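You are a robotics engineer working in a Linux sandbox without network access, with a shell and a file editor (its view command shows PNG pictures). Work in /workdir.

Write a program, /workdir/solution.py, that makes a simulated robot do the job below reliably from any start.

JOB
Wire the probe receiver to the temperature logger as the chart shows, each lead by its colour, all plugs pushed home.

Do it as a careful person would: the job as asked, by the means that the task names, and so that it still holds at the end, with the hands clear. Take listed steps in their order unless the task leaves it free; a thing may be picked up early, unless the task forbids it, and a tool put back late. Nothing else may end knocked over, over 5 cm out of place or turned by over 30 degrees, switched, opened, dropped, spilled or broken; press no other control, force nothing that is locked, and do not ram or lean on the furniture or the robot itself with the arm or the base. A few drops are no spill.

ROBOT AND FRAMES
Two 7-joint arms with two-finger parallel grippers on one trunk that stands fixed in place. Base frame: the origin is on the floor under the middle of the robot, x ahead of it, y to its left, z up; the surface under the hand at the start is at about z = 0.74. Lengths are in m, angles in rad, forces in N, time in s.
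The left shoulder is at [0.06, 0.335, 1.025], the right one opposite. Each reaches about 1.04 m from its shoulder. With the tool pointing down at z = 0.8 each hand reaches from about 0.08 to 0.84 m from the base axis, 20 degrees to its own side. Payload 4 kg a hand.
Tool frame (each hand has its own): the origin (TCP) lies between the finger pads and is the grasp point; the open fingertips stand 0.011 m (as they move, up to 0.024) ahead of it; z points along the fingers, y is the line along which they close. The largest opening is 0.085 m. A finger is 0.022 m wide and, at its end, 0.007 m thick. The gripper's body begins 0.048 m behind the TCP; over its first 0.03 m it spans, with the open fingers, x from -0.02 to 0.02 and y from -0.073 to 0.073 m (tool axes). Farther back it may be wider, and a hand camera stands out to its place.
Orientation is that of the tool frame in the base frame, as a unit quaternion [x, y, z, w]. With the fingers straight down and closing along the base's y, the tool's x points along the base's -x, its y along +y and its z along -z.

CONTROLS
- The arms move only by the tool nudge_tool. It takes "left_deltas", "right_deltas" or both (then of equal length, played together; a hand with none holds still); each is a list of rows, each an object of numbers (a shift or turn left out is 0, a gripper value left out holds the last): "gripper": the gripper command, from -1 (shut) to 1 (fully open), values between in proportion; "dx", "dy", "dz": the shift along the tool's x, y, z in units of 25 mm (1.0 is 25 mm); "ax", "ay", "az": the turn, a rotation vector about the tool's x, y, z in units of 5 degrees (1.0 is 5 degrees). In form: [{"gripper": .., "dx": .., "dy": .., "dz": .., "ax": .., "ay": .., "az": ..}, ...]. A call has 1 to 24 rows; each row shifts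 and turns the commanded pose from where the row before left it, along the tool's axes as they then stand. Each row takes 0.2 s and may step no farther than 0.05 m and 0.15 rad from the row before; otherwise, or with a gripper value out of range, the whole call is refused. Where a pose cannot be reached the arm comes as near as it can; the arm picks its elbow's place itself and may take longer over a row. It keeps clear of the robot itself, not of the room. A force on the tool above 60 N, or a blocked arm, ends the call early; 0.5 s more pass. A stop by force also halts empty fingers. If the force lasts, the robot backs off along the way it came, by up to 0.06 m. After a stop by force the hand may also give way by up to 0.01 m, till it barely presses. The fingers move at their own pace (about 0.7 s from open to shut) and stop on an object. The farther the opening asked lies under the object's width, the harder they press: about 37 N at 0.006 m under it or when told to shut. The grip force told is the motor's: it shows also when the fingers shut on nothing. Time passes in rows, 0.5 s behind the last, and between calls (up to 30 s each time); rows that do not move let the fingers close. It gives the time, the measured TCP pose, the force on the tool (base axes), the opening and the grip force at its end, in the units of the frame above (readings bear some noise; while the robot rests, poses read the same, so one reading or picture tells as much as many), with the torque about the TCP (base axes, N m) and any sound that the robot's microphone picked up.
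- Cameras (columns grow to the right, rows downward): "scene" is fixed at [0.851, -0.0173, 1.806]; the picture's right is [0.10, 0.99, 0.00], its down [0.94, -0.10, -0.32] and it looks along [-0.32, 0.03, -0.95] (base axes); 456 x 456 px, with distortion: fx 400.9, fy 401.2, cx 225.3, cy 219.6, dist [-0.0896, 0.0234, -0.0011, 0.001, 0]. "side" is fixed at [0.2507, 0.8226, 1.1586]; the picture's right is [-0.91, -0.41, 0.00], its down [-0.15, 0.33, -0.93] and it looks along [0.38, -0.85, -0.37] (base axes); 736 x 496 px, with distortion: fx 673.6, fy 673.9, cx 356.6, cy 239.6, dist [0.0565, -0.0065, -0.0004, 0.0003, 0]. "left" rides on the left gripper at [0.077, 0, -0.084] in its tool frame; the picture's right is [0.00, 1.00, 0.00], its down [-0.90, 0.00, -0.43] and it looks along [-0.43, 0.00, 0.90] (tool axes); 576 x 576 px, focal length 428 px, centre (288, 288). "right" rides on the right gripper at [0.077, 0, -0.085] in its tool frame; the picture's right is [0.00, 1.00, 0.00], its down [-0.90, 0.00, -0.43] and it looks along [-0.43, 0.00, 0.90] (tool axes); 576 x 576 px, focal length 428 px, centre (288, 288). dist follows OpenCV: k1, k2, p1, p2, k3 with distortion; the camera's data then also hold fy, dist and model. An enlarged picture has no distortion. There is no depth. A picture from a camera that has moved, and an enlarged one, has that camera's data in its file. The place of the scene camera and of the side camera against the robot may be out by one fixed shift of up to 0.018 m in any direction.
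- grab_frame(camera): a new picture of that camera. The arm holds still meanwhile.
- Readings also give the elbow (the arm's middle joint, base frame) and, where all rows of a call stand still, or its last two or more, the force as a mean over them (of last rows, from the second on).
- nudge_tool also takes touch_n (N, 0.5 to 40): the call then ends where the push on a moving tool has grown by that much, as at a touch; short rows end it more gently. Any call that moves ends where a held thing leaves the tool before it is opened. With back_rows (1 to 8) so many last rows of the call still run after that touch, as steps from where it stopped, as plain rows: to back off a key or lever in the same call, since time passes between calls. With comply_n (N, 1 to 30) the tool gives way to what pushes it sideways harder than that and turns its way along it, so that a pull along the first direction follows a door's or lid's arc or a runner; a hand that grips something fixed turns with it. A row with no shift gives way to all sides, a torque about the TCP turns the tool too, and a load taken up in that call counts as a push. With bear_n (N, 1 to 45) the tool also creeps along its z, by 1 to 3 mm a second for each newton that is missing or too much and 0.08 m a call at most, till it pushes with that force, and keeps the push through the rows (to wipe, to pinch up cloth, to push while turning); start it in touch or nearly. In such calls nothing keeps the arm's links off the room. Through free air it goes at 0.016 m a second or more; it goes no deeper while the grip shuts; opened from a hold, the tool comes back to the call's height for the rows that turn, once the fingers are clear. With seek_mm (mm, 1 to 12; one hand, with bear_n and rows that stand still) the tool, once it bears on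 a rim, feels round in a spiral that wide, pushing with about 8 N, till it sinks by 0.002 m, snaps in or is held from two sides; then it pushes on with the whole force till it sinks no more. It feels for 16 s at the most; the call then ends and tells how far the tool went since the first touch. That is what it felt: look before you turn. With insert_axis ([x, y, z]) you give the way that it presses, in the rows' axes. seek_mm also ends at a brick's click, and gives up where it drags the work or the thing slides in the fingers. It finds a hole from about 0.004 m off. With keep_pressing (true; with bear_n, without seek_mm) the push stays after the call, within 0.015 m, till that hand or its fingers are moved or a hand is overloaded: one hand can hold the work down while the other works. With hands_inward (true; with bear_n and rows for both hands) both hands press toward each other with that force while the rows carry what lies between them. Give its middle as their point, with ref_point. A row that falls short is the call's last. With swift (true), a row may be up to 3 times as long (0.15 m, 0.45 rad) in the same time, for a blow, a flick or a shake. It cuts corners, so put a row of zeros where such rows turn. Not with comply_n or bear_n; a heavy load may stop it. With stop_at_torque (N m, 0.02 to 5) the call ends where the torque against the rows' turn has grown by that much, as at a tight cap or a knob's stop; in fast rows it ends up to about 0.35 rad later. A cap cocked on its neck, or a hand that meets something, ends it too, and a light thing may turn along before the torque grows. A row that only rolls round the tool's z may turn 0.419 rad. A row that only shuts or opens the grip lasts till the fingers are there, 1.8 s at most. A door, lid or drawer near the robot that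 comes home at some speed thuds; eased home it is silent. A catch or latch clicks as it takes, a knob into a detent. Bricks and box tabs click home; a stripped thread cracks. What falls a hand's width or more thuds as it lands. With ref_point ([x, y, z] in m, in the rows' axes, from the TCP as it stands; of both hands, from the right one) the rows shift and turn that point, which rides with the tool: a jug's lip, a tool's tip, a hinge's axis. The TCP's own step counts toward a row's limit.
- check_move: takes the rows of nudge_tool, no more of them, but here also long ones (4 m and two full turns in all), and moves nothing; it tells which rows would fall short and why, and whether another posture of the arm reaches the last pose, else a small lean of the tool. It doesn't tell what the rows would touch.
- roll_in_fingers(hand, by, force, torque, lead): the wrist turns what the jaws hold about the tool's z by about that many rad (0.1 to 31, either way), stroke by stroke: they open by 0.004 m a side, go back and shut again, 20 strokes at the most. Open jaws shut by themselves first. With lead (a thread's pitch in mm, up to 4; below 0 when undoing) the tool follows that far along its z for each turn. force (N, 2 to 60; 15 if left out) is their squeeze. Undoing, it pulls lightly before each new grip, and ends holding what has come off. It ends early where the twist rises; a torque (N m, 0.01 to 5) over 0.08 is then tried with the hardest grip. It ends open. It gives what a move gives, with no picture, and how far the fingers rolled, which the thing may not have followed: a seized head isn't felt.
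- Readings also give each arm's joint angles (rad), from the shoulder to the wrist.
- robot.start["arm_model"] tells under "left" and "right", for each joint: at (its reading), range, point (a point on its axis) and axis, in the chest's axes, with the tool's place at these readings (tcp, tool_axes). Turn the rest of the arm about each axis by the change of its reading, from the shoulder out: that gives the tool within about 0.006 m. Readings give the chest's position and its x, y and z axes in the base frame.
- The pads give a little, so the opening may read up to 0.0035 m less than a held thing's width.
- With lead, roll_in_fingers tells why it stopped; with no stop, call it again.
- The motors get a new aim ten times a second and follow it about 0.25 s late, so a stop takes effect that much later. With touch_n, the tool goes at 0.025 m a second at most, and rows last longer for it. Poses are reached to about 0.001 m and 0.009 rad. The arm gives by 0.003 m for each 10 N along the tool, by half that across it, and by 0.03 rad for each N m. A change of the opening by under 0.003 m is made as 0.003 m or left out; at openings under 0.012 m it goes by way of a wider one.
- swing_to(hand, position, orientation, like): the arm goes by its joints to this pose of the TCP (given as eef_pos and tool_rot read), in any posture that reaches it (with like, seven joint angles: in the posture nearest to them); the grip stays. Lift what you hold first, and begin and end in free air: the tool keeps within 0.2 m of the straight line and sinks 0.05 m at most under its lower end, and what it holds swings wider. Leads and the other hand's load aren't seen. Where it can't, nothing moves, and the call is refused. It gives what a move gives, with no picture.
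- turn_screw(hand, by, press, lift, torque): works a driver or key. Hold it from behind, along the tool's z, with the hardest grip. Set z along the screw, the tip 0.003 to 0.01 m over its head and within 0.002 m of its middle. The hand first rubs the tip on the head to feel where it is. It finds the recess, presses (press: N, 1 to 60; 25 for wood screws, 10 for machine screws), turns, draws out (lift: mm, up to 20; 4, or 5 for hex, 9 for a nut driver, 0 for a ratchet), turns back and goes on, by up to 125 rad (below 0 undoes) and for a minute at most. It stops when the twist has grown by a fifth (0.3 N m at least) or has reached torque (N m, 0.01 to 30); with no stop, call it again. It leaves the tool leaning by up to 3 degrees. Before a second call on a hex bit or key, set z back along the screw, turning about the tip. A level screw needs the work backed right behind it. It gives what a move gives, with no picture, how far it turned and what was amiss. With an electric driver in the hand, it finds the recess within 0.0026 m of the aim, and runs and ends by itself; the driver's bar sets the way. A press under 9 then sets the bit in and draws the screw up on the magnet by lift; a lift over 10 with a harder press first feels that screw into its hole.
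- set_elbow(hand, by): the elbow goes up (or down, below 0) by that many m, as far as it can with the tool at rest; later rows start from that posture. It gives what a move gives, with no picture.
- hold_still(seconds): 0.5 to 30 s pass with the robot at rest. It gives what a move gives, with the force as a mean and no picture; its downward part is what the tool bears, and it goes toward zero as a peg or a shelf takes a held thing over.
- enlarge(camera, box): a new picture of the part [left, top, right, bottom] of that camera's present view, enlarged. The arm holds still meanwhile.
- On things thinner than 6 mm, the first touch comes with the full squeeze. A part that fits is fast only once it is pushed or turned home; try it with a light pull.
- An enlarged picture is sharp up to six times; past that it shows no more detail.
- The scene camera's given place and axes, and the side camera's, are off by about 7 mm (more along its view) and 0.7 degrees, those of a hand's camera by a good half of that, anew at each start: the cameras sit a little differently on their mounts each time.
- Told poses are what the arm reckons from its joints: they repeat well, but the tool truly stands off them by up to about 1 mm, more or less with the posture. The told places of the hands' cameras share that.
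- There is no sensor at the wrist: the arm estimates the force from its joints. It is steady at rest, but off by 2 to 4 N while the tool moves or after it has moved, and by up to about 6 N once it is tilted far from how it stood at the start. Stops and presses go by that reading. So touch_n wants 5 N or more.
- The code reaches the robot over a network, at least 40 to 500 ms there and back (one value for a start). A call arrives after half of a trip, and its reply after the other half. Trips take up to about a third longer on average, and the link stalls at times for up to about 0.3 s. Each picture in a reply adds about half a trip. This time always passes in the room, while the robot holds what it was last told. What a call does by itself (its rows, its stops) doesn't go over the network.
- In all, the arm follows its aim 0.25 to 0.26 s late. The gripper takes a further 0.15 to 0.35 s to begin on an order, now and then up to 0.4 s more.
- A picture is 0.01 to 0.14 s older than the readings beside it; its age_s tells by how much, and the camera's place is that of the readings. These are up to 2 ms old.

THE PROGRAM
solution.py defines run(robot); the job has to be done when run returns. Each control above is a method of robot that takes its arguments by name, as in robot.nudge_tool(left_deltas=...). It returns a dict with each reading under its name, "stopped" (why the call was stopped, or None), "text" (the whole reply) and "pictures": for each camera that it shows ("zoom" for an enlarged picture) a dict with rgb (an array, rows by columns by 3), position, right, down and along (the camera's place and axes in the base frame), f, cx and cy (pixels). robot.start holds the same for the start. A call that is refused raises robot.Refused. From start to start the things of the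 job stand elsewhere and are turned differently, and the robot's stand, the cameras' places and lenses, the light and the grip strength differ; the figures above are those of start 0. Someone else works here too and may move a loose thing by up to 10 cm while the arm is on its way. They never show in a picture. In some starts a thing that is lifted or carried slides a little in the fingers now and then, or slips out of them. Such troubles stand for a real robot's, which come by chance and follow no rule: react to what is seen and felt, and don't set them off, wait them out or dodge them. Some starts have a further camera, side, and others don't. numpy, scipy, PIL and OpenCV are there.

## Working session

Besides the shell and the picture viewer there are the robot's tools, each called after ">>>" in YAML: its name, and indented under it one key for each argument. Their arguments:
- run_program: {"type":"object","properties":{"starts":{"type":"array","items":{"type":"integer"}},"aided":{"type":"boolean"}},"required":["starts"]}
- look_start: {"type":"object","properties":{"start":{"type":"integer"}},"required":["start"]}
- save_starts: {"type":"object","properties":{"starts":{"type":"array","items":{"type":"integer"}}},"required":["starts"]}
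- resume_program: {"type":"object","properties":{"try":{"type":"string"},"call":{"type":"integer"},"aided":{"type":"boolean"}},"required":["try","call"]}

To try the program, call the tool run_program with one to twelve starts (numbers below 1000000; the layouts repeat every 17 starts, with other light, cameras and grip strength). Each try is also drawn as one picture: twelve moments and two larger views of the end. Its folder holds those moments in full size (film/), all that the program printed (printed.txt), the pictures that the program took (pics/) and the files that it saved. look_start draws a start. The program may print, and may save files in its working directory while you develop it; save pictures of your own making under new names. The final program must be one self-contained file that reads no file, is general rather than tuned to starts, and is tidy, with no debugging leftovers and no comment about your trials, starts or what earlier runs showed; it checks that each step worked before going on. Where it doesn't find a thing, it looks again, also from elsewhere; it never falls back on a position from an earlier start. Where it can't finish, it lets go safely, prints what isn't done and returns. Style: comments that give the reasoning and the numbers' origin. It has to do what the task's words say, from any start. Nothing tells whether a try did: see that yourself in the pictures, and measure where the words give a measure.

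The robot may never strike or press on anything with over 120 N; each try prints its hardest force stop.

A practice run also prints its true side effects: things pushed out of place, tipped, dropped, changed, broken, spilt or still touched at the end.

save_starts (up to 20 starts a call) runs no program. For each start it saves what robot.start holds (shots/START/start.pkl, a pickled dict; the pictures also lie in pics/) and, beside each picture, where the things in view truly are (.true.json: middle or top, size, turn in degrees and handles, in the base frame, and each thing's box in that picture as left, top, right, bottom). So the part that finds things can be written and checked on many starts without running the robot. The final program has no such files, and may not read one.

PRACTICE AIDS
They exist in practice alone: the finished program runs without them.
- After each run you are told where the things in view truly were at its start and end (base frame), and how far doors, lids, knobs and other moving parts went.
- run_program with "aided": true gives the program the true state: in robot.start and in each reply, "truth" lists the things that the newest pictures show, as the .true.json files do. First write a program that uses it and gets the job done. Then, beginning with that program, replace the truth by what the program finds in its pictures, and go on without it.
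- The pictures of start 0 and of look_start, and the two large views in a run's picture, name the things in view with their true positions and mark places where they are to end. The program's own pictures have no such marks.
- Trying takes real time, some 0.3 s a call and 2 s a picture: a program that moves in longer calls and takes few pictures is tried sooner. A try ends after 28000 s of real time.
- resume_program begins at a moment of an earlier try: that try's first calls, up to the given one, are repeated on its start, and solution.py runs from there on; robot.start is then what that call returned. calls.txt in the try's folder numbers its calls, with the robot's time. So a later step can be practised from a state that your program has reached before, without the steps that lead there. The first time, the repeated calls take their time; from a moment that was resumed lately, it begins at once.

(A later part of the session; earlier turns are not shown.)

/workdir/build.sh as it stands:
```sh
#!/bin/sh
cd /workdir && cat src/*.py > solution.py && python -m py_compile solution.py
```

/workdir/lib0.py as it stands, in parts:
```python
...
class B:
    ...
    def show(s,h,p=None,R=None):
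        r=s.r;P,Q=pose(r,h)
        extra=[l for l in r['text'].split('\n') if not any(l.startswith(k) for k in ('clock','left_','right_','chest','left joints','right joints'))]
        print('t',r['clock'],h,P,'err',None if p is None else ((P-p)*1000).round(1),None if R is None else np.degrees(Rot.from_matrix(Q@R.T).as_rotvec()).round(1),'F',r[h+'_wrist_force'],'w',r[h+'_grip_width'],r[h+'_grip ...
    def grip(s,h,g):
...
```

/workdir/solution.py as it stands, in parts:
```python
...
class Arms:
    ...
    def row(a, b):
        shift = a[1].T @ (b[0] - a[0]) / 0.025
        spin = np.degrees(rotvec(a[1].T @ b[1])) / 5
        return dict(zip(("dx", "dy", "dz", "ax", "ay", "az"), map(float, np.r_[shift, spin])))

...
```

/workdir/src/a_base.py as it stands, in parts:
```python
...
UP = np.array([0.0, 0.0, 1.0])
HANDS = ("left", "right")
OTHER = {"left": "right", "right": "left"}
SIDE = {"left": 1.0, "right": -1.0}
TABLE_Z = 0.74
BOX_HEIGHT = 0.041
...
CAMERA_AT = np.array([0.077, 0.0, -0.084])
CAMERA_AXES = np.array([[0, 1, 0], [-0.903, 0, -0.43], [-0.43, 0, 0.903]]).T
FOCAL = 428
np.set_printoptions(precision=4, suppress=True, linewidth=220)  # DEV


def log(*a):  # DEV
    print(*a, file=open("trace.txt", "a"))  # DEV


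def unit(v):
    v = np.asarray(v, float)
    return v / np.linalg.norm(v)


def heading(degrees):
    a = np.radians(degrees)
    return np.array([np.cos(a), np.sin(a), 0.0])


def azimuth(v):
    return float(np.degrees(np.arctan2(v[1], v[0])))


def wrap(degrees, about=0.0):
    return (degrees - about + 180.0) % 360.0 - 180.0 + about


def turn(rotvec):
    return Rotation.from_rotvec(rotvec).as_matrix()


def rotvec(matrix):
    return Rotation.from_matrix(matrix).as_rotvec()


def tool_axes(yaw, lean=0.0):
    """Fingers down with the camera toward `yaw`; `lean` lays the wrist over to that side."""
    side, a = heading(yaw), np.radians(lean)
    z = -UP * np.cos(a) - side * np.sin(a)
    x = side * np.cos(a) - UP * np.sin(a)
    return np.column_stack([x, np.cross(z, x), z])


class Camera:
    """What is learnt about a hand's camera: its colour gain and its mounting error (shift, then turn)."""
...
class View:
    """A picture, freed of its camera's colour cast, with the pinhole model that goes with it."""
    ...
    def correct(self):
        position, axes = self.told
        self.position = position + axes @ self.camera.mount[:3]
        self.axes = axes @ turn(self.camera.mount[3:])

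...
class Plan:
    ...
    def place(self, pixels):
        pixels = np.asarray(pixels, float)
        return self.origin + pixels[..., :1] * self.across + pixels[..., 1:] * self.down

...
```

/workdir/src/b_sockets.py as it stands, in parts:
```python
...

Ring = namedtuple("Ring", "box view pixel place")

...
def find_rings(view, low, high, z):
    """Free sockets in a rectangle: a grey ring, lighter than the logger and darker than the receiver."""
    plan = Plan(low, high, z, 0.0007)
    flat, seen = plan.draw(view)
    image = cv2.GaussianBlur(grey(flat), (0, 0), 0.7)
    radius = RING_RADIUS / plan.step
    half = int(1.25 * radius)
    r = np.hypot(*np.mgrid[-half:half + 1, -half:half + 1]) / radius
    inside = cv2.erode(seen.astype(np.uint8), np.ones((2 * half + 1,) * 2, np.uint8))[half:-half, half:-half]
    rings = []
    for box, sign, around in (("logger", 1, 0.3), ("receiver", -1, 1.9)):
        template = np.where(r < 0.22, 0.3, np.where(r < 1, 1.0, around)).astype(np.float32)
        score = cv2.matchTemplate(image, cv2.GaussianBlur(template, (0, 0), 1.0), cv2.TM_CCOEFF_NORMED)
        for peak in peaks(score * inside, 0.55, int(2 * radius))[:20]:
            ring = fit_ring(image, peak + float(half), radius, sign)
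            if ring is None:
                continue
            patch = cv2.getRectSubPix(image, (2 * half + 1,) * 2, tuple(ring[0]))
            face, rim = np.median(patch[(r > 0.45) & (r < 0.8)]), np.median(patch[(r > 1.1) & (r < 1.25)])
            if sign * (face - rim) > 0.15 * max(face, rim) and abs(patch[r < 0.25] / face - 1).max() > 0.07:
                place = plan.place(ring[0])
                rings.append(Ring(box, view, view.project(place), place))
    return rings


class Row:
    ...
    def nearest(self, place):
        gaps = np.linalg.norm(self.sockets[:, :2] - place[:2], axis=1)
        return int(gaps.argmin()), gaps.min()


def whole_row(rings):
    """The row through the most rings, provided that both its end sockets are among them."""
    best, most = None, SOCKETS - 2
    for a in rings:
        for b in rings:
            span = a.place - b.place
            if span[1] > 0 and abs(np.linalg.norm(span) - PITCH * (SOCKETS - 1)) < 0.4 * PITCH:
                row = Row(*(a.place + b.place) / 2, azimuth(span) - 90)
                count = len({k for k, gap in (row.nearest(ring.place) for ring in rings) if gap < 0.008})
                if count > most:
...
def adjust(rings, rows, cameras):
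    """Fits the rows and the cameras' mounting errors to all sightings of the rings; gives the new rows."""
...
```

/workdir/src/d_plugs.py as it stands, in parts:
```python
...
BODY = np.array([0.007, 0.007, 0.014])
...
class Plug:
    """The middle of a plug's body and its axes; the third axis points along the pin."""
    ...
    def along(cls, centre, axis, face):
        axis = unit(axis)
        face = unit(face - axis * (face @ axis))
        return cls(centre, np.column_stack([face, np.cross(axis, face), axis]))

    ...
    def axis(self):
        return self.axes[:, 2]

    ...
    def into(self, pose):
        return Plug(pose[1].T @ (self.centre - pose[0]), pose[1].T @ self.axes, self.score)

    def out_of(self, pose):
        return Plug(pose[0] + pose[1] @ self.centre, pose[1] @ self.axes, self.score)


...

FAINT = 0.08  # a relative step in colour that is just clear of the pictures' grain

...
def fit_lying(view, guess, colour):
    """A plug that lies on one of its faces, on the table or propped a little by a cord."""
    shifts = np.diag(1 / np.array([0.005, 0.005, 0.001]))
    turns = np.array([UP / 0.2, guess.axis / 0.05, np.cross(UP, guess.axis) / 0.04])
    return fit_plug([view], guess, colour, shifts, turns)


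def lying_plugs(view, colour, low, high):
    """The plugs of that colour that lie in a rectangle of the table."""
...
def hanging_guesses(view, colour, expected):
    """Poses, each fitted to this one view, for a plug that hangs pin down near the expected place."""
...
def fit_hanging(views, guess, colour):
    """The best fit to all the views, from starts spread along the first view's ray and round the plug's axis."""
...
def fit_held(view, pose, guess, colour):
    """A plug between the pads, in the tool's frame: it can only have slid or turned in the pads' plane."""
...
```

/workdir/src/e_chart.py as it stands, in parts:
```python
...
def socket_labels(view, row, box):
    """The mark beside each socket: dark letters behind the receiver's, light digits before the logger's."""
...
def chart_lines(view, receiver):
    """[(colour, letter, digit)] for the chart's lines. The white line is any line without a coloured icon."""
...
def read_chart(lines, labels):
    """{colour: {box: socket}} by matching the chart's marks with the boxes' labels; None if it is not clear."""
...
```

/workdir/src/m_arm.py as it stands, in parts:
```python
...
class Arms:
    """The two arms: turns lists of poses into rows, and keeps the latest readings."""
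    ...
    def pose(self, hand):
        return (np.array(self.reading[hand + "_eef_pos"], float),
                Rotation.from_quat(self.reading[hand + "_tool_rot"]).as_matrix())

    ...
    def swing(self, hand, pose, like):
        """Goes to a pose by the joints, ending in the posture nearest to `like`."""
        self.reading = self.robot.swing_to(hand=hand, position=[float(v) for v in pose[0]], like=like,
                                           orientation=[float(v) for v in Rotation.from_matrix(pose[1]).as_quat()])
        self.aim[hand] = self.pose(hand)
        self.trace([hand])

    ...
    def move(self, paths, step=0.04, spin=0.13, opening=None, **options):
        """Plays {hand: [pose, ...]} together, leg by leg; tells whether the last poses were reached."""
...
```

View /workdir/v/a.png

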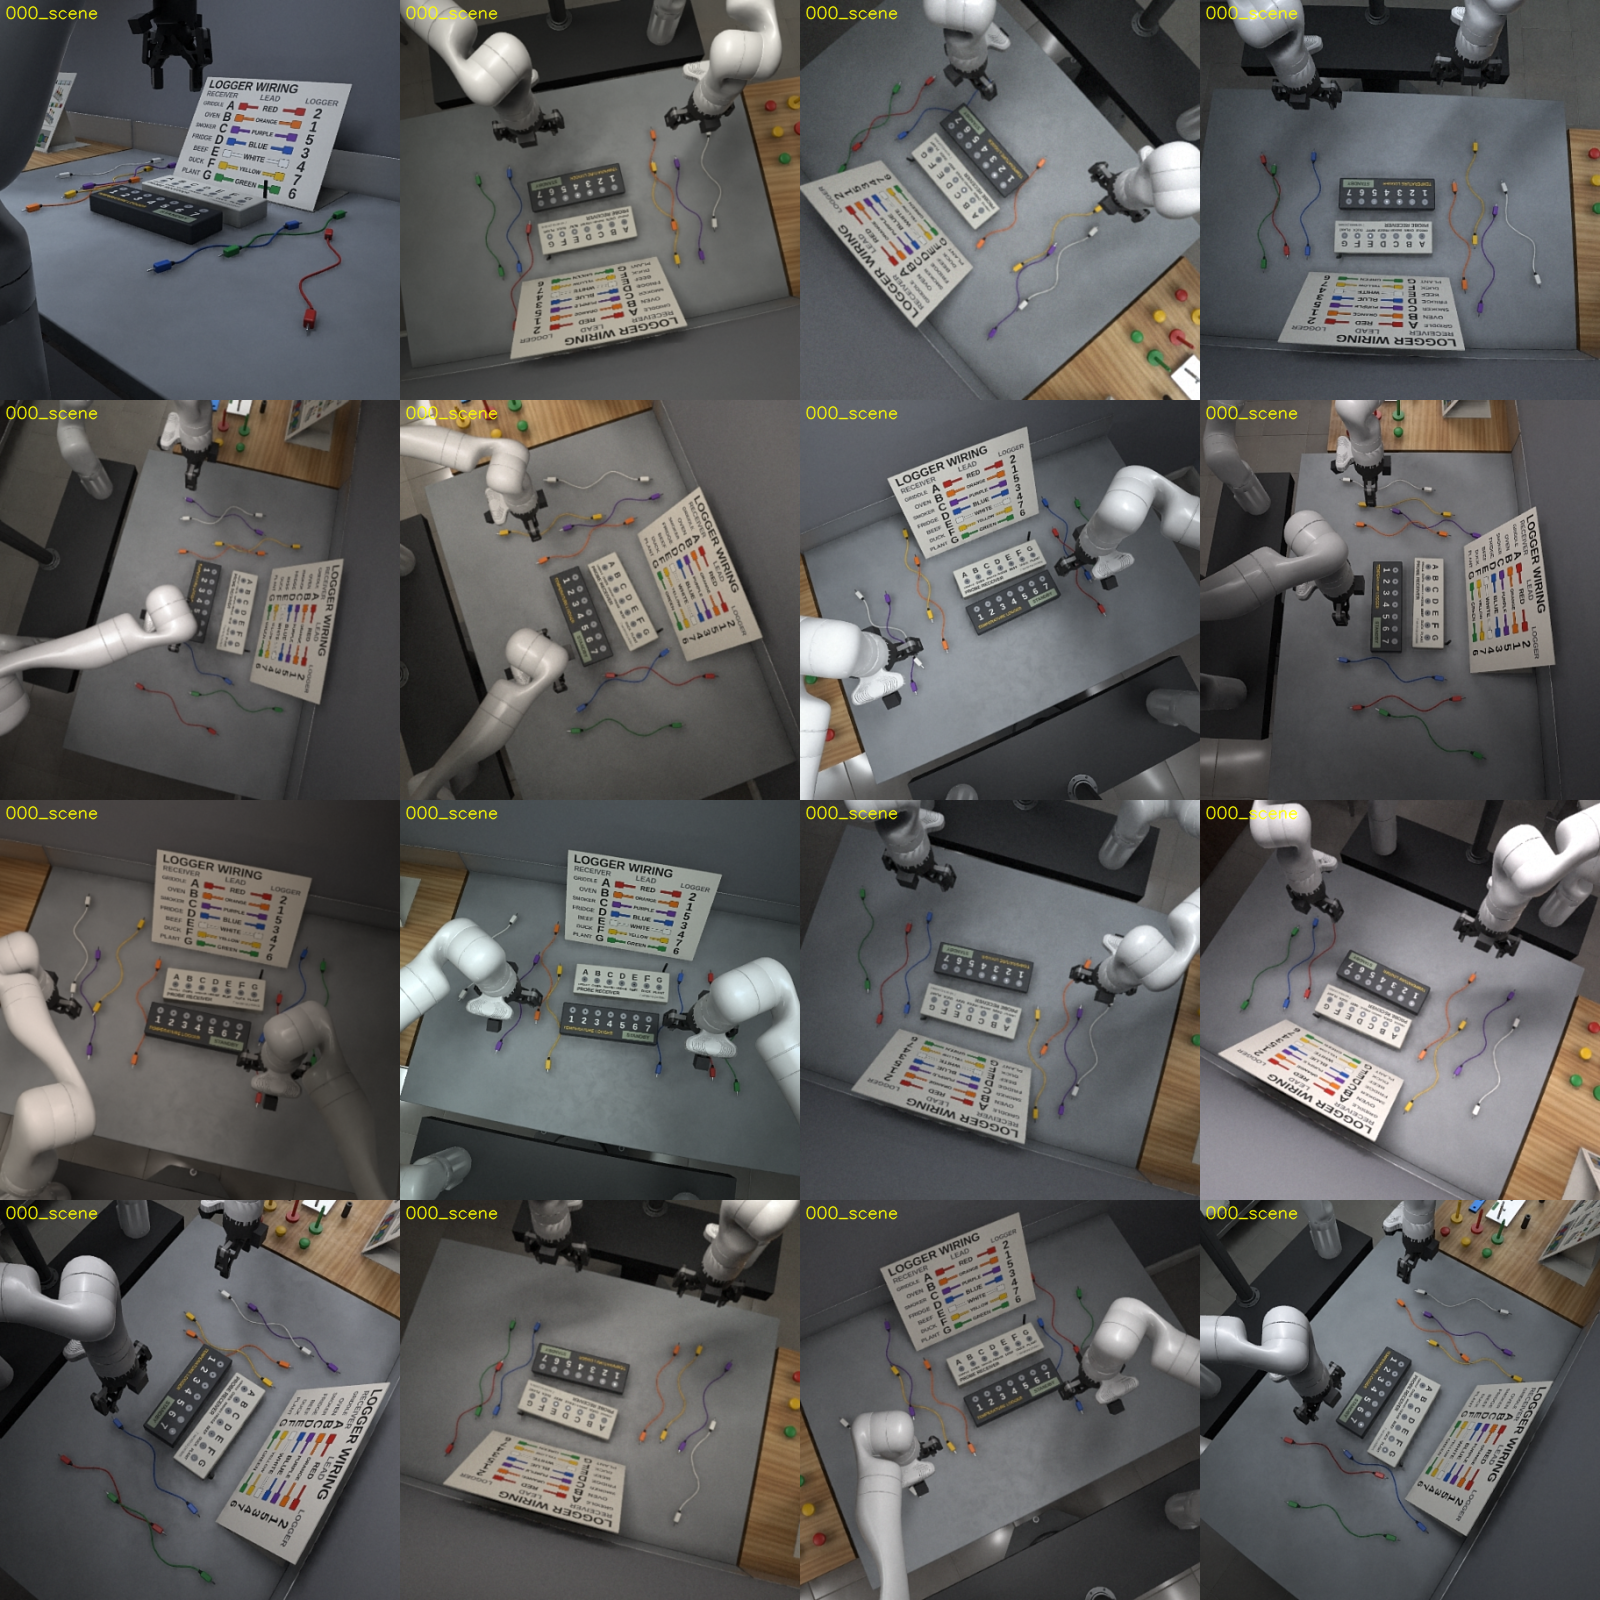

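```bash
cd /workdir && cat src/a_base.py src/m_arm.py > solution.py && cat >> solution.py <<'EOF'
def run(robot):
    A=Arms(robot)
    A.swing('left',(np.array([0.45,0.25,0.95]),tool_axes(0,0)),[0,0.62,0,1,0,1.35,0])
    A.move({'left':[(np.array([0.45,0.2,0.9]),tool_axes(80,40))]})
    def call(rows,tag):
        A.reading=robot.nudge_tool(left_deltas=rows)
        p,R=A.pose('left')
        log(tag,A.reading['clock'],((p-p0)*1000).round(1),np.degrees(rotvec(R@R0.T)).round(2))
    p0,R0=A.pose('left')
    for k in range(3): call([{}],'still')
    for k in range(4):
        call([{'dz':-1.6}]*3,'fast out')
        call([{'dz':0.3}]*16,'slow back')
    for k in range(3): call([{}],'still')
    for k in range(4):
        call([{'dy':-1.6}]*3+[{'dy':0.3}]*16,'both in one')
    for k in range(3): call([{}],'still')
    for k in range(4):
        call([{'dy':-1.6}]*3+[{'dy':1.6}]*3+[{}]*5,'both in one, rest')
    for k in range(6): call([{'dy':0.02}],'0.5mm')
    for k in range(6): call([{'dy':-0.04}],'-1mm')
    for k in range(3): call([{'gripper':(-1)**k}],'grip')
EOF
```

```text
(no output)
```

>>> run_program:
  starts: [1]

```text
start 1: the program ran to its end; ended at 85 s after 42 calls; force stops 0; side effects: none; picture: runs/014_start1/film.png
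truly, at the start (base frame, m): red lead middle [0.549, -0.399, 0.742]; red plug middle [0.69, -0.345, 0.747], turned -69.0 degrees; red plug middle [0.407, -0.454, 0.747], turned -69.0 degrees; orange lead middle [0.552, 0.213, 0.743]; orange plug middle [0.703, 0.211, 0.747], turned -92.0 degrees; orange plug middle [0.401, 0.214, 0.747], turned -91.0 degrees; purple lead middle [0.733, 0.251, 0.749]; purple plug middle [0.884, 0.247, 0.747], turned -92.0 degrees; purple plug middle [0.581, 0.257, 0.747], turned -92.0 degrees; blue lead middle [0.538, -0.236, 0.743]; blue plug middle [0.686, -0.271, 0.747], turned -105.0 degrees; blue plug middle [0.39, -0.202, 0.747], turned -103.0 degrees; white lead middle [0.75, 0.363, 0.742]; white plug middle [0.897, 0.328, 0.747], turned -103.0 degrees; white plug middle [0.602, 0.397, 0.747], turned -103.0 degrees; yellow lead middle [0.662, 0.254, 0.743]
truly, at the end (base frame, m): red lead middle [0.549, -0.399, 0.742]; red plug middle [0.69, -0.345, 0.747], turned -69.0 degrees; red plug middle [0.407, -0.454, 0.747], turned -69.0 degrees; orange lead middle [0.552, 0.213, 0.743]; orange plug middle [0.703, 0.211, 0.747], turned -92.0 degrees; orange plug middle [0.401, 0.214, 0.747], turned -91.0 degrees; purple lead middle [0.733, 0.251, 0.749]; purple plug middle [0.884, 0.247, 0.747], turned -92.0 degrees; purple plug middle [0.581, 0.257, 0.747], turned -92.0 degrees; blue lead middle [0.538, -0.236, 0.743]; blue plug middle [0.686, -0.271, 0.747], turned -105.0 degrees; blue plug middle [0.39, -0.202, 0.747], turned -103.0 degrees; white lead middle [0.75, 0.363, 0.742]; white plug middle [0.897, 0.328, 0.747], turned -103.0 degrees; white plug middle [0.602, 0.397, 0.747], turned -103.0 degrees; yellow lead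 middle [0.662, 0.254, 0.743]
```

```bash
cd /workdir && cat $(ls -d runs/* | tail -1)/trace.txt | cut -c1-200
```

```text
   t 8.3 left [0.4504 0.2504 0.9496]  F [-1.7, -0.4, 1.4] w 0.0851 q [-0.11  0.35 -0.41  1.8   0.16  1.03 -0.36] elb 1.4209 
   t 11.4 left [0.4492 0.1997 0.9004] [-0.8 -0.3  0.4] F [-1.4, 3.2, 2.4] w 0.0851 q [-0.38  0.6  -0.31  1.87 -0.6   1.   -0.89] elb 1.3729 
still 12.3 [0.1 0.1 0. ] [-0.   -0.06 -0.15]
still 13.1 [0.1 0.1 0. ] [-0.   -0.06 -0.15]
still 14.0 [0.1 0.1 0. ] [-0.   -0.06 -0.15]
fast out 15.2 [14.1 76.  92. ] [ 0.09 -0.11 -0.04]
slow back 19.1 [-0.2 -0.1 -0.1] [-0.01 -0.11 -0.3 ]
fast out 20.5 [13.9 75.7 92.2] [ 0.06 -0.14 -0.13]
slow back 24.3 [-0.1  0.2  0.2] [-0.01 -0.11 -0.3 ]
fast out 25.6 [14.  76.1 92.4] [ 0.09 -0.11 -0.04]
slow back 29.4 [ 0.2 -0.4 -0.6] [-0.   -0.06 -0.15]
fast out 30.7 [13.5 76.  91.3] [ 0.09 -0.11 -0.04]
slow back 34.5 [-0.3  0.  -0.1] [-0.   -0.06 -0.15]
still 35.5 [-0.1  0.3  0.3] [-0.   -0.06 -0.15]
still 36.3 [-0.2  0.3  0.3] [-0.   -0.06 -0.15]
still 37.2 [-0.2  0.3  0.3] [-0.   -0.06 -0.15]
both in one 41.6 [ 0.   0.1 -0.3] [-0.   -0.06 -0.15]
both in one 46.1 [-0.3 -0.2 -0.2] [-0.   -0.06 -0.15]
both in one 50.5 [ 0.3 -0.6 -0.6] [-0.   -0.06 -0.15]
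both in one 55.0 [ 0.2 -0.9 -0.2] [-0.01 -0.11 -0.3 ]
still 55.9 [-0.1 -0.6 -0.3] [-0.   -0.06 -0.15]
still 56.7 [-0.1 -0.6 -0.3] [-0.   -0.06 -0.15]
still 57.6 [-0.1 -0.6 -0.3] [-0.   -0.06 -0.15]
both in one, rest 60.4 [-0.1 -0.3 -0.3] [-0.   -0.06 -0.15]
both in one, rest 63.3 [-0.1 -0.5 -0.5] [-0.   -0.06 -0.15]
both in one, rest 66.2 [ 0.1 -0.4 -0.2] [-0.   -0.06 -0.15]
both in one, rest 69.0 [ 0.1 -0.4 -0.5] [-0.   -0.06 -0.15]
0.5mm 69.9 [ 0.1 -0.4 -0.5] [-0.01 -0.11 -0.3 ]
0.5mm 70.8 [ 1.1 -0.4 -0.6] [-0.   -0.06 -0.15]
0.5mm 71.8 [ 1.2 -0.3 -0.3] [-0.   -0.06 -0.15]
0.5mm 72.6 [ 1.8 -1.1 -0.3] [-0.   -0.06 -0.15]
0.5mm 73.5 [ 2.5 -0.3 -0.3] [-0.   -0.06 -0.15]
0.5mm 74.3 [ 2.5 -0.4 -0.3] [-0.   -0.06 -0.15]
-1mm 75.2 [ 2.5 -0.4 -0.3] [-0.   -0.06 -0.15]
-1mm 76.1 [ 1.3 -0.1 -0.1] [-0.   -0.06 -0.15]
-1mm 76.9 [-0.1 -0.3 -0.4] [-0.   -0.06 -0.15]
-1mm 77.8 [ 0.  -0.3 -0.2] [-0.   -0.06 -0.15]
-1mm 78.6 [-1.8 -0.1 -0.4] [-0.   -0.06 -0.15]
-1mm 79.5 [-2.2  0.7 -0.5] [-0.   -0.06 -0.15]
grip 80.3 [-2.2  0.6 -0.5] [-0.   -0.06 -0.15]
grip 82.9 [-2.6  0.4 -0.6] [-0.   -0.06 -0.15]
grip 85.0 [-2.6  0.4 -0.6] [-0.   -0.06 -0.15]
```

```bash
cd /workdir && cat > src/m_arm.py <<'EOF'


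# ---------------------------------------------------------------- moving

def yaw_of(axes):
    """The tool's heading, counted so that a turn never crosses the stop of the wrist's last joint."""
    return wrap(azimuth(axes[:, 1]) + 90, 60)


def shifted(pose, by):
    return pose[0] + by, pose[1]


def backed(pose, by):
    return shifted(pose, -by * pose[1][:, 2])


def split_turn(a, b):
    """The turn from one pose to another, as a turn about the vertical and a rest about the tool's axes."""
    swivel = np.radians(yaw_of(b[1]) - yaw_of(a[1])) * UP
    return swivel, rotvec(a[1].T @ turn(-swivel) @ b[1])


def row_between(a, b):
    shift = a[1].T @ (b[0] - a[0]) / 0.025
    spin = np.degrees(rotvec(a[1].T @ b[1])) / 5
    return dict(zip(("dx", "dy", "dz", "ax", "ay", "az"), map(float, np.r_[shift, spin])))


def grip_command(opening):
    return float(np.clip(2 * opening / WIDE_OPEN - 1, -1, 1))


class Arms:
    """The two arms: turns lists of poses into rows, and keeps the latest readings."""

    def __init__(self, robot):
        self.robot = robot
        self.reading = robot.start
        self.cameras = {hand: Camera(robot.start["pictures"][hand]) for hand in HANDS}

    def pose(self, hand):
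        return (np.array(self.reading[hand + "_eef_pos"], float),
                Rotation.from_quat(self.reading[hand + "_tool_rot"]).as_matrix())

    def width(self, hand):
        return self.reading[hand + "_grip_width"]

    def look(self, hand, at=None, radius=0.04):
        """A picture from a hand's camera; with `at`, an enlarged one of a ball round that place."""
        if at is None:
            reply = self.robot.grab_frame(camera=hand)
            self.truth(reply)  # DEV
            return View(reply["pictures"][hand], self.cameras[hand])
        position, axes = self.pose(hand)
        x, y, z = CAMERA_AXES.T @ (axes.T @ (at - position) - CAMERA_AT)
        half = int(np.clip(FOCAL * radius / z, 48, 288))
        middle = np.clip(288 + FOCAL * np.array([x, y]) / z, half, 576 - half).astype(int)
        reply = self.robot.enlarge(camera=hand, box=[*map(int, middle - half), *map(int, middle + half)])
        self.truth(reply)  # DEV
        return View(reply["pictures"]["zoom"], self.cameras[hand])

    def truth(self, reply):  # DEV
        self.last_truth = reply.get("truth")  # DEV
        self.count = getattr(self, "count", 0) + 1  # DEV
        log("   pic", self.count)  # DEV

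    def swing(self, hand, pose, like):
        """Goes to a pose by the joints, ending in the posture nearest to `like`."""
        self.reading = self.robot.swing_to(hand=hand, position=[float(v) for v in pose[0]], like=like,
                                           orientation=[float(v) for v in Rotation.from_matrix(pose[1]).as_quat()])
        self.trace([hand])  # DEV

    def nudge(self, rows, **options):
        self.reading = self.robot.nudge_tool(**{hand + "_deltas": some for hand, some in rows.items()}, **options)

    def move(self, paths, step=0.04, opening=None, **options):
        """Plays {hand: [pose, ...]} together, leg by leg, `step` a row; tells whether it got to the end."""
        tracks = {hand: [self.pose(hand)] for hand in paths}
        for leg in zip(*paths.values()):
            legs = [(track, track[-1], end, *split_turn(track[-1], end)) for track, end in zip(tracks.values(), leg)]
            # A row may turn 0.15 rad; the two parts of a turn are about square to each other.
            count = max(max(np.linalg.norm(b[0] - a[0]) / step, np.linalg.norm(a[1].T @ swivel + rest) / 0.12)
                        for _, a, b, swivel, rest in legs)
            for share in np.linspace(0, 1, max(1, int(np.ceil(count))) + 1)[1:]:
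                for track, a, b, swivel, rest in legs:
                    track.append((a[0] + share * (b[0] - a[0]), turn(share * swivel) @ a[1] @ turn(share * rest)))
        rows = {hand: [row_between(a, b) for a, b in zip(track, track[1:])] for hand, track in tracks.items()}
        if opening is not None:
            for some in rows.values():
                some[0]["gripper"] = grip_command(opening)
        for first in range(0, max(map(len, rows.values())), 24):
            self.nudge({hand: some[first:first + 24] for hand, some in rows.items()}, **options)
            self.trace(paths, tracks, first + 24)  # DEV
            if self.reading["stopped"] or "out of reach" in self.reading["text"]:
                return False
        return True

    def grip(self, hands, opening):
        self.nudge({hand: [{"gripper": grip_command(opening)}] for hand in hands})
        self.trace(hands)  # DEV

    def trace(self, hands, tracks=None, last=None):  # DEV
        r = self.reading  # DEV
        extra = [l for l in r["text"].split("\n") if not l.startswith(("clock", "left_", "right_", "chest", "left joints", "right joints"))]  # DEV
        for h in hands:  # DEV
            p = self.pose(h)[0]  # DEV
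            e = "" if tracks is None else ((p - tracks[h][min(last, len(tracks[h]) - 1)][0]) * 1000).round(1)  # DEV
            log("   t", r["clock"], h, p, e, "F", r[h + "_wrist_force"], "w", r[h + "_grip_width"], "q", np.round(r[h + "_joint angles"], 2))  # DEV
        if extra:  # DEV
            log("   NOTE", r["clock"], extra)  # DEV
EOF
python - <<'EOF'
import re
p='/workdir/src/a_base.py'
s=open(p).read()
s=s.replace("FOCAL = 428\n","FOCAL = 428\nWIDE_OPEN = 0.085\n")
open(p,'w').write(s)
EOF
cat > src/n_job.py <<'EOF'


LEAN = 40
BOX = {"left": "receiver", "right": "logger"}
SOCKET_HEADING = {"left": 90, "right": 180}
STATION_HEADING = {"left": 78, "right": 166}
POSTURE = [0, 0.62, 0, 1.0, 0, 1.35, 0]
SHOULDER = np.array([0.06, 0.335, 1.025])
HOLD = (0.016, 0.009)
FINGER_CORNER = np.array([0.011, 0, 0.024])


class Trouble(Exception):
    pass


def eye_pose(target, yaw, lean, distance):
    axes = tool_axes(yaw, lean)
    return target - axes @ (CAMERA_AT + distance * CAMERA_AXES[:, 2]), axes


def hold_pose(plug, yaw):
    a = plug.axis
    side = unit(heading(yaw) - a * (a @ heading(yaw)))
    c, s = np.cos(np.radians(LEAN)), np.sin(np.radians(LEAN))
    x, z = c * side + s * a, c * a - s * side
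    return plug.centre - HOLD[0] * a + HOLD[1] * side, np.column_stack([x, np.cross(z, x), z])


def lean_of(held):
    return float(np.degrees(np.arctan2(held.axis[0], held.axis[2])))


def fit_for_socket(held):
    clearance = BODY[2] - (FINGER_CORNER - held.centre) @ held.axis
    return (held.score > 0.4 and abs(lean_of(held) - LEAN) < 13 and 0.002 < clearance < 0.012
            and abs(held.centre[0] - 0.002) < 0.007)


def hang(held, axes):
    """From the TCP to the tip of the plug that hangs from a held one."""
    plug = held.out_of((np.zeros(3), axes))
    bend = np.arccos(plug.axis[2]) / 2
    out = unit(-plug.axis * [1, 1, 0] + 1e-3 * axes[:, 2] * [1, 1, 0])
    return plug.centre - 0.022 * plug.axis + 0.04 * np.sin(bend) * out - (0.327 - 0.045 * (1 - np.cos(bend))) * UP


def rest_pose(hand):
    return eye_pose(np.array([0.62, 0.31 * SIDE[hand], TABLE_Z]), 0, -10, 0.42)


class Job:
    def __init__(self, robot):
        self.robot, self.arms = robot, Arms(robot)
        self.held = {}
        self.colour = None
        self.tried = []

    def go(self, paths, **options):
        arrived = self.arms.move(paths, **options)
        for hand in [hand for hand in self.held if self.arms.width(hand) < 0.009]:
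            del self.held[hand]
            raise Trouble("the plug left the fingers")
        if not arrived:
            raise Trouble("a move was stopped")

    def park(self, hands):
        self.go({hand: [rest_pose(hand)] for hand in hands}, opening=WIDE_OPEN)
        for hand in hands:
            if abs(np.subtract(self.arms.reading[hand + "_joint angles"], POSTURE)).max() > 0.5:
                self.arms.swing(hand, rest_pose(hand), POSTURE)

    def survey(self):
        arms = self.arms
        z = TABLE_Z + BOX_HEIGHT
        views = [View(self.robot.start["pictures"][hand], arms.cameras[hand]) for hand in HANDS]
        rings = [ring for view in views for ring in find_rings(view, (0.4, -0.35), (0.85, 0.35), z)]
        middle = np.median([ring.place for ring in rings], 0) if len(rings) > 6 else np.array([0.62, 0, z])
        for hand in HANDS:
            arms.swing(hand, rest_pose(hand), POSTURE)

        def sight(hand, pose):
            arms.move({hand: [pose]})
            view = arms.look(hand)
            rings.extend(find_rings(view, middle[:2] - (0.15, 0.28), middle[:2] + (0.15, 0.28), z))
            return view

        tops = [sight("left", eye_pose(middle, 0, -10, 0.32))]
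        rows = {box: whole_row([ring for ring in rings if ring.box == box]) for box in BOX.values()}
        middle = (rows["logger"].centre + rows["receiver"].centre) / 2
        tops.append(sight("left", eye_pose(middle, 90, 0, 0.30)))
        sight("left", eye_pose(middle, 90, LEAN, 0.24))
        self.park(["left"])
        tops.append(sight("right", eye_pose(middle, 20, -10, 0.32)))
        tops.append(sight("right", eye_pose(middle, 100, 0, 0.30)))
        sight("right", eye_pose(middle, 180, 0, 0.30))
        charts = [sight("right", (middle + [-0.09, y, 0.18], tool_axes(180, LEAN + 3))) for y in (0.0, -0.07)]
        sight("right", eye_pose(middle, 180, LEAN, 0.24))
        self.rows = adjust(rings, rows, list(arms.cameras.values()))
        for view in tops + charts:
            view.correct()
        labels = {box: [socket_labels(view, row, box) for view in tops] for box, row in self.rows.items()}
        self.wiring = read_chart([line for view in charts for line in chart_lines(view, self.rows["receiver"])], labels)
        log("ROWS", [(r.centre.tolist(), r.yaw) for r in self.rows.values()], "MOUNT", [c.mount.tolist() for c in arms.cameras.values()])  # DEV
        log(self.wiring)  # DEV
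        logger = self.rows["logger"]
        self.station = np.array([max(0.41, logger.centre[0] - 0.165), 0.02, TABLE_Z])
        self.go({"right": [eye_pose(middle - [0.05, 0.15, 0], 100, 0, 0.36)]})

    def show(self, what, plug):  # DEV
        t = [x for x in self.arms.last_truth or [] if x["name"] == self.colour + " plug"]  # DEV
        t = min(t, key=lambda x: np.linalg.norm(x["centre"] - plug.centre), default=None)  # DEV
        mid = plug.centre + 0.003 * plug.axis  # DEV
        log(what, self.colour, plug.centre, plug.axis, "tilt %.1f roll %.0f score %.2f" % (np.degrees(np.arccos(-plug.axis[2])), azimuth(plug.axes[:, 0]) % 90, plug.score), t and ("TRUE", ((mid - t["centre"]) * 1000).round(1), t["yaw"], t.get("tilt")))  # DEV

    def awkwardness(self, plug):
        """What speaks against picking this plug up; 1 and more rules it out."""
        ahead, left, _ = self.rows["receiver"].local(plug.centre)
        if (ahead > 0.03 and abs(left) < 0.29) or np.hypot(*plug.centre[:2]) > 0.86:
            return 1.0
        room = min(row.clearance(plug.centre, box) for box, row in self.rows.items())
        failures = sum(np.linalg.norm(plug.centre - place) < 0.015 for place in self.tried)
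        return (2 * max(0.9 - plug.score, 0) + 0.5 * max(plug.centre[0] - 0.45, 0)
                + 10 * max(0.04 - room, 0) + 0.25 * failures)

    def find(self):
        arms = self.arms
        self.park(HANDS)
        plugs = []
        for hand in HANDS:
            ys = sorted([0, 0.62 * SIDE[hand]])
            plugs += lying_plugs(arms.look(hand), self.colour, (0.3, ys[0]), (1.0, ys[1]))
        for p in plugs:  # DEV
            if p.score > 0.5: self.show("LYING %.2f" % self.awkwardness(p), p)  # DEV
        plug = min(plugs, key=self.awkwardness, default=None)
        if plug is not None and self.awkwardness(plug) < 0.6:
            return plug
        for hand, x, y in (("left", 0.45, 0.08), ("right", 0.45, -0.08), ("left", 0.5, 0.48), ("right", 0.5, -0.48)):
            self.go({hand: [eye_pose(np.array([x, y, TABLE_Z]), 0, -10, 0.36)]})
            plugs += lying_plugs(arms.look(hand), self.colour, (x - 0.25, y - 0.25), (x + 0.3, y + 0.25))
            self.park([hand])
            plug = min(plugs, key=self.awkwardness, default=None)
            if plug is not None and self.awkwardness(plug) < 0.6:
                return plug
        if plug is None or self.awkwardness(plug) >= 1:
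            raise Trouble("no plug of the lead is to be seen")
        return plug

    def pick(self):
        arms = self.arms
        plug = self.find()
        self.tried.append(plug.centre)
        hand = "left" if plug.centre[1] > 0 else "right"
        self.go({hand: [(plug.centre + 0.11 * UP, tool_axes(wrap(2 * azimuth(plug.axis)) / 2))]}, opening=0.045)
        plug = fit_lying(arms.look(hand, plug.centre), plug, self.colour)
        self.show("CLOSE", plug)  # DEV
        if plug.score < 0.5:
            raise Trouble("the plug is no longer there")
        pose = np.r_[plug.centre[:2], TABLE_Z + 0.029], tool_axes(wrap(2 * azimuth(plug.axis)) / 2)
        self.go({hand: [shifted(pose, 0.025 * UP)]}, opening=0.028)
        self.go({hand: [pose]}, step=0.005, touch_n=10)
        arms.grip([hand], 0)
        if abs(arms.width(hand) - 0.014) > 0.003:
            raise Trouble("the fingers missed the plug")
        self.held[hand] = plug.into(arms.pose(hand))

    def ready_pose(self, hand):
        return self.station + [0.02, 0.19 * SIDE[hand], 0.19], tool_axes(STATION_HEADING[hand] - 15, 20)

    def dangle(self, hand):
        """Brings the held lead over the station and leaves it hanging still."""
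        held, pose = self.held[hand], self.arms.pose(hand)
        if abs(lean_of(held)) > 70:
            axes = tool_axes(40 * SIDE[hand] * np.sign(held.axis[0]))
        else:
            axes = tool_axes(STATION_HEADING[hand], lean_of(held) - 30)
        touching = self.station - hang(held, axes), axes
        if np.linalg.norm((pose[0] - touching[0])[:2]) > 0.12:
            top = touching[0][2] + 0.12
            self.go({hand: [shifted(pose, 0.06 * UP), (np.array([min(pose[0][0], 0.54), pose[0][1], top]), pose[1])]}, step=0.025)
            self.go({hand: [(np.array([self.station[0], pose[0][1], top]), axes), shifted(touching, 0.12 * UP)]}, step=0.02)
        self.go({hand: [shifted(touching, -0.04 * UP)]}, step=0.02)
        self.go({hand: [shifted(touching, -0.02 * UP)]}, step=0.005)
        self.go({hand: [shifted(touching, 0.015 * UP)]}, step=0.0015)

    def take_hanging(self, hand):
        arms, holder, colour = self.arms, OTHER[hand], self.colour
        self.dangle(holder)
        expected = self.station + 0.04 * UP
        look = eye_pose(expected, STATION_HEADING[hand] - 18, 30, 0.24)
        self.go({hand: [self.ready_pose(hand), look]}, opening=WIDE_OPEN)
        guesses = hanging_guesses(arms.look(hand), colour, expected)
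        if not guesses or guesses[0].score < 0.5:
            raise Trouble("the hanging plug is not to be seen")
        self.show("GUESS", guesses[0])  # DEV
        first = arms.look(hand, guesses[0].centre)
        self.go({hand: [eye_pose(guesses[0].centre, STATION_HEADING[hand] + 18, 30, 0.22)]})
        plug = fit_hanging([first, arms.look(hand, guesses[0].centre)], guesses[0], colour)
        self.show("HANG", plug)  # DEV
        log("   hang miss", plug.tip - arms.pose(holder)[0] - hang(self.held[holder], arms.pose(holder)[1]), "exit", -arms.pose(holder)[1] @ self.held[holder].axis)  # DEV
        if plug.score < 0.45 or plug.axis[2] > -0.8:
            raise Trouble("the plug does not hang free")
        off = wrap(4 * (azimuth(plug.axes[:, 0]) - STATION_HEADING[hand])) / 4
        pose = hold_pose(plug, STATION_HEADING[hand] + np.clip(off, -24, 24))
        back = heading(azimuth(-pose[1][:, 2]))
        self.go({hand: [shifted(pose, 0.06 * back + 0.02 * UP), shifted(pose, 0.03 * back)]}, opening=0.04)
        self.go({hand: [pose]}, step=0.01)
        arms.grip([hand], 0)
        if not 0.011 < arms.width(hand) < 0.02:
            raise Trouble("the fingers missed the plug")
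        held = plug.into(arms.pose(hand))
        self.held[hand] = Plug.along(held.centre * [1, 0, 1], held.axis * [1, 0, 1], np.array([0, 1.0, 0]))
        self.measure_held(hand)

    def measure_held(self, hand):
        pose = self.arms.pose(hand)
        view = self.arms.look(hand, self.held[hand].out_of(pose).centre, 0.036)
        held = self.held[hand] = fit_held(view, pose, self.held[hand], self.colour)
        log("HELD", hand, "in tool", (held.centre * 1000).round(1), "tip", (held.tip * 1000).round(1), "angle %.1f" % lean_of(held), "clear %.1f" % (1000 * (BODY[2] - (FINGER_CORNER - held.centre) @ held.axis)), "score %.2f" % held.score, "width", self.arms.width(hand), fit_for_socket(held))  # DEV

    def put_down(self, hand):
        """Lays one hand's plug on the table beside the station, while the other hand keeps its end."""
        arms, other = self.arms, OTHER[hand]
        out = np.array([0, SIDE[hand], 0])
        low = self.station + 0.11 * out + 0.045 * UP, arms.pose(hand)[1]
        aside = self.station - 0.05 * out + 0.09 * UP, tool_axes(STATION_HEADING[other], LEAN)
        above = np.r_[low[0][:2], min(arms.pose(hand)[0][2], low[0][2] + 0.2)], low[1]
        self.go({hand: [above, low], other: [aside, aside]}, step=0.025)
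        del self.held[hand]
        arms.grip([hand], 0.035)
        self.go({hand: [backed(low, 0.04), shifted(low, 0.15 * UP + 0.09 * out)]})

    def socket(self, hand):
        return self.rows[BOX[hand]].sockets[self.wiring[self.colour][BOX[hand]]]

    def socket_pose(self, hand, height):
        held = self.held[hand]
        for yaw in self.rows[BOX[hand]].yaw + SOCKET_HEADING[hand] + np.arange(0, 36, 5):
            axes = tool_axes(yaw, lean_of(held))
            position = self.socket(hand) - axes @ held.tip
            if np.linalg.norm(position + 0.14 * UP - 0.31 * axes[:, 2] - SHOULDER * [1, SIDE[hand], 1]) < 0.72:
                break
        return position + height * UP, axes

    def push_home(self, hand):
        arms = self.arms
        self.go({hand: [self.socket_pose(hand, 0.003)]}, step=0.006)
        start = arms.pose(hand)
        log("   aim miss", (self.held[hand].out_of(start).tip - self.socket(hand)) * 1000)  # DEV
        arms.nudge({hand: [{}] * 3}, bear_n=40, seek_mm=4, insert_axis=[float(v) for v in start[1].T @ -UP])
        arms.trace([hand])  # DEV
        log("SEAT", hand, "tip", ((self.held[hand].out_of(arms.pose(hand)).tip - self.socket(hand)) * 1000).round(1), "turned", np.degrees(rotvec(arms.pose(hand)[1] @ start[1].T)).round(1), "snap" in arms.reading["text"])  # DEV
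        return "snap" in arms.reading["text"]

    def plug_in(self):
        arms = self.arms
        above = {hand: self.socket_pose(hand, 0.14) for hand in HANDS}
        gap = above["left"][0] - above["right"][0]
        height = above["right"][0][2] - TABLE_Z
        front = {"right": (self.station + [0.0, -0.05, height], tool_axes(STATION_HEADING["right"], LEAN)),
                 "left": (self.station + [0.07, 0.07, height], tool_axes(STATION_HEADING["left"], LEAN))}
        self.go({hand: [(np.r_[front[hand][0][:2], (arms.pose(hand)[0][2] * 3 + front[hand][0][2]) / 4], front[hand][1]),
                        front[hand]] for hand in HANDS}, step=0.025)
        self.go({"left": [shifted(above["left"], [0, 0.04, 0]), shifted(above["left"], -0.09 * UP)],
                 "right": [shifted(above["right"], [-0.03, 0, 0]), shifted(above["right"], -0.09 * UP)]}, step=0.025)
        for hand in HANDS:
            view = arms.look(hand, self.socket(hand), 0.05)
            rings = find_rings(view, self.socket(hand)[:2] - 0.03, self.socket(hand)[:2] + 0.03, self.socket(hand)[2])
            log("RING", hand, [(r.box, ((r.place - self.socket(hand)) * 1000).round(1)) for r in rings])  # DEV
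            self.measure_held(hand)
        if not all(map(fit_for_socket, self.held.values())):
            raise Trouble("a plug has slid in the fingers")
        self.go({hand: [self.socket_pose(hand, 0.012)] for hand in HANDS}, step=0.012)
        for hand in HANDS:
            for _ in range(3):
                if self.push_home(hand):
                    break
                arms.look(hand)
                self.go({hand: [shifted(arms.pose(hand), 0.02 * UP)]}, step=0.005)
                self.measure_held(hand)
            else:
                raise SystemExit("no snap")  # DEV
        self.held = {}
        arms.grip(HANDS, 0.026)
        self.go({hand: [backed(arms.pose(hand), 0.04)] for hand in HANDS}, step=0.012)
        for hand in HANDS:
            arms.look(hand, self.socket(hand) + 0.014 * UP)
        away = {"left": [0, 0.06, 0.12], "right": [-0.04, -0.02, 0.13]}
        self.go({hand: [shifted(backed(arms.pose(hand), 0.02), 0.02 * UP), shifted(arms.pose(hand), away[hand])] for hand in HANDS}, step=0.025)
        self.go({"left": [(np.array([0.58, 0.25, 1.02]), tool_axes(70, 10))], "right": [(np.array([0.48, -0.22, 1.02]), tool_axes(120, 10))]})
        self.robot.grab_frame(camera="scene")  # DEV

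    def regroup(self):
        """Takes the empty hands out of the way after something went wrong."""
        arms = self.arms
        for hand in HANDS:
            arms.look(hand)  # DEV
        for hand in HANDS:
            if hand not in self.held:
                arms.grip([hand], 0.035)
                pose = backed(arms.pose(hand), 0.04)
                ready = self.ready_pose(hand)
                up = shifted(pose, max(ready[0][2] - pose[0][2], 0) * UP + [0, 0.06 * SIDE[hand], 0])
                arms.move({hand: [pose, up, (np.r_[ready[0][:2], up[0][2]], ready[1])]}, step=0.025)

    def wire(self, colour):
        self.colour, self.tried = colour, []
        troubles = 0
        for _ in range(20):
            try:
                poor = [hand for hand in self.held if not fit_for_socket(self.held[hand])]
                if not self.held:
                    self.pick()
                elif len(self.held) == 1:
                    self.take_hanging(OTHER[next(iter(self.held))])
                elif poor:
                    self.put_down(poor[0])
                else:
                    self.plug_in()
                    return True
            except Trouble as trouble:
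                log("TROUBLE", self.arms.reading["clock"], trouble)  # DEV
                troubles += 1
                self.regroup()
                if troubles > 3:  # DEV
                    raise SystemExit("too many troubles")  # DEV
        return False

    def run(self):
        self.survey()
        for colour in sorted(self.wiring, key=lambda c: -self.wiring[c]["receiver"]):
            log("=====", colour, self.arms.reading["clock"])  # DEV
            if not self.wire(colour):
                return
        self.park(HANDS)


def run(robot):
    try:  # DEV
        Job(robot).run()
    except SystemExit as e:  # DEV
        log("EXIT", e)  # DEV
        print("EXIT", e)  # DEV
EOF
python - <<'EOF'
p='/workdir/src/b_sockets.py'
s=open(p).read()
s=s.replace('''        return int(gaps.argmin()), gaps.min()
''','''        return int(gaps.argmin()), gaps.min()

    def local(self, place):
        """A place as (ahead, left, up) from the row's middle."""
        return np.array([self.ahead, self.left, UP]) @ (place - self.centre)

    def clearance(self, place, box):
        """How far a place lies outside the box's outline, seen from above."""
        low, high = OUTLINE[box]
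        local = self.local(place)[:2]
        return np.linalg.norm(np.maximum(np.maximum(low - local, local - high), 0))
''')
s=s.replace('''Ring = namedtuple''','''OUTLINE = {"receiver": np.array([[-0.035, -0.145], [0.055, 0.145]]), "logger": np.array([[-0.075, -0.145], [0.02, 0.145]])}
Ring = namedtuple''',1)
open(p,'w').write(s)
EOF
./build.sh
```

```text
(no output)
```

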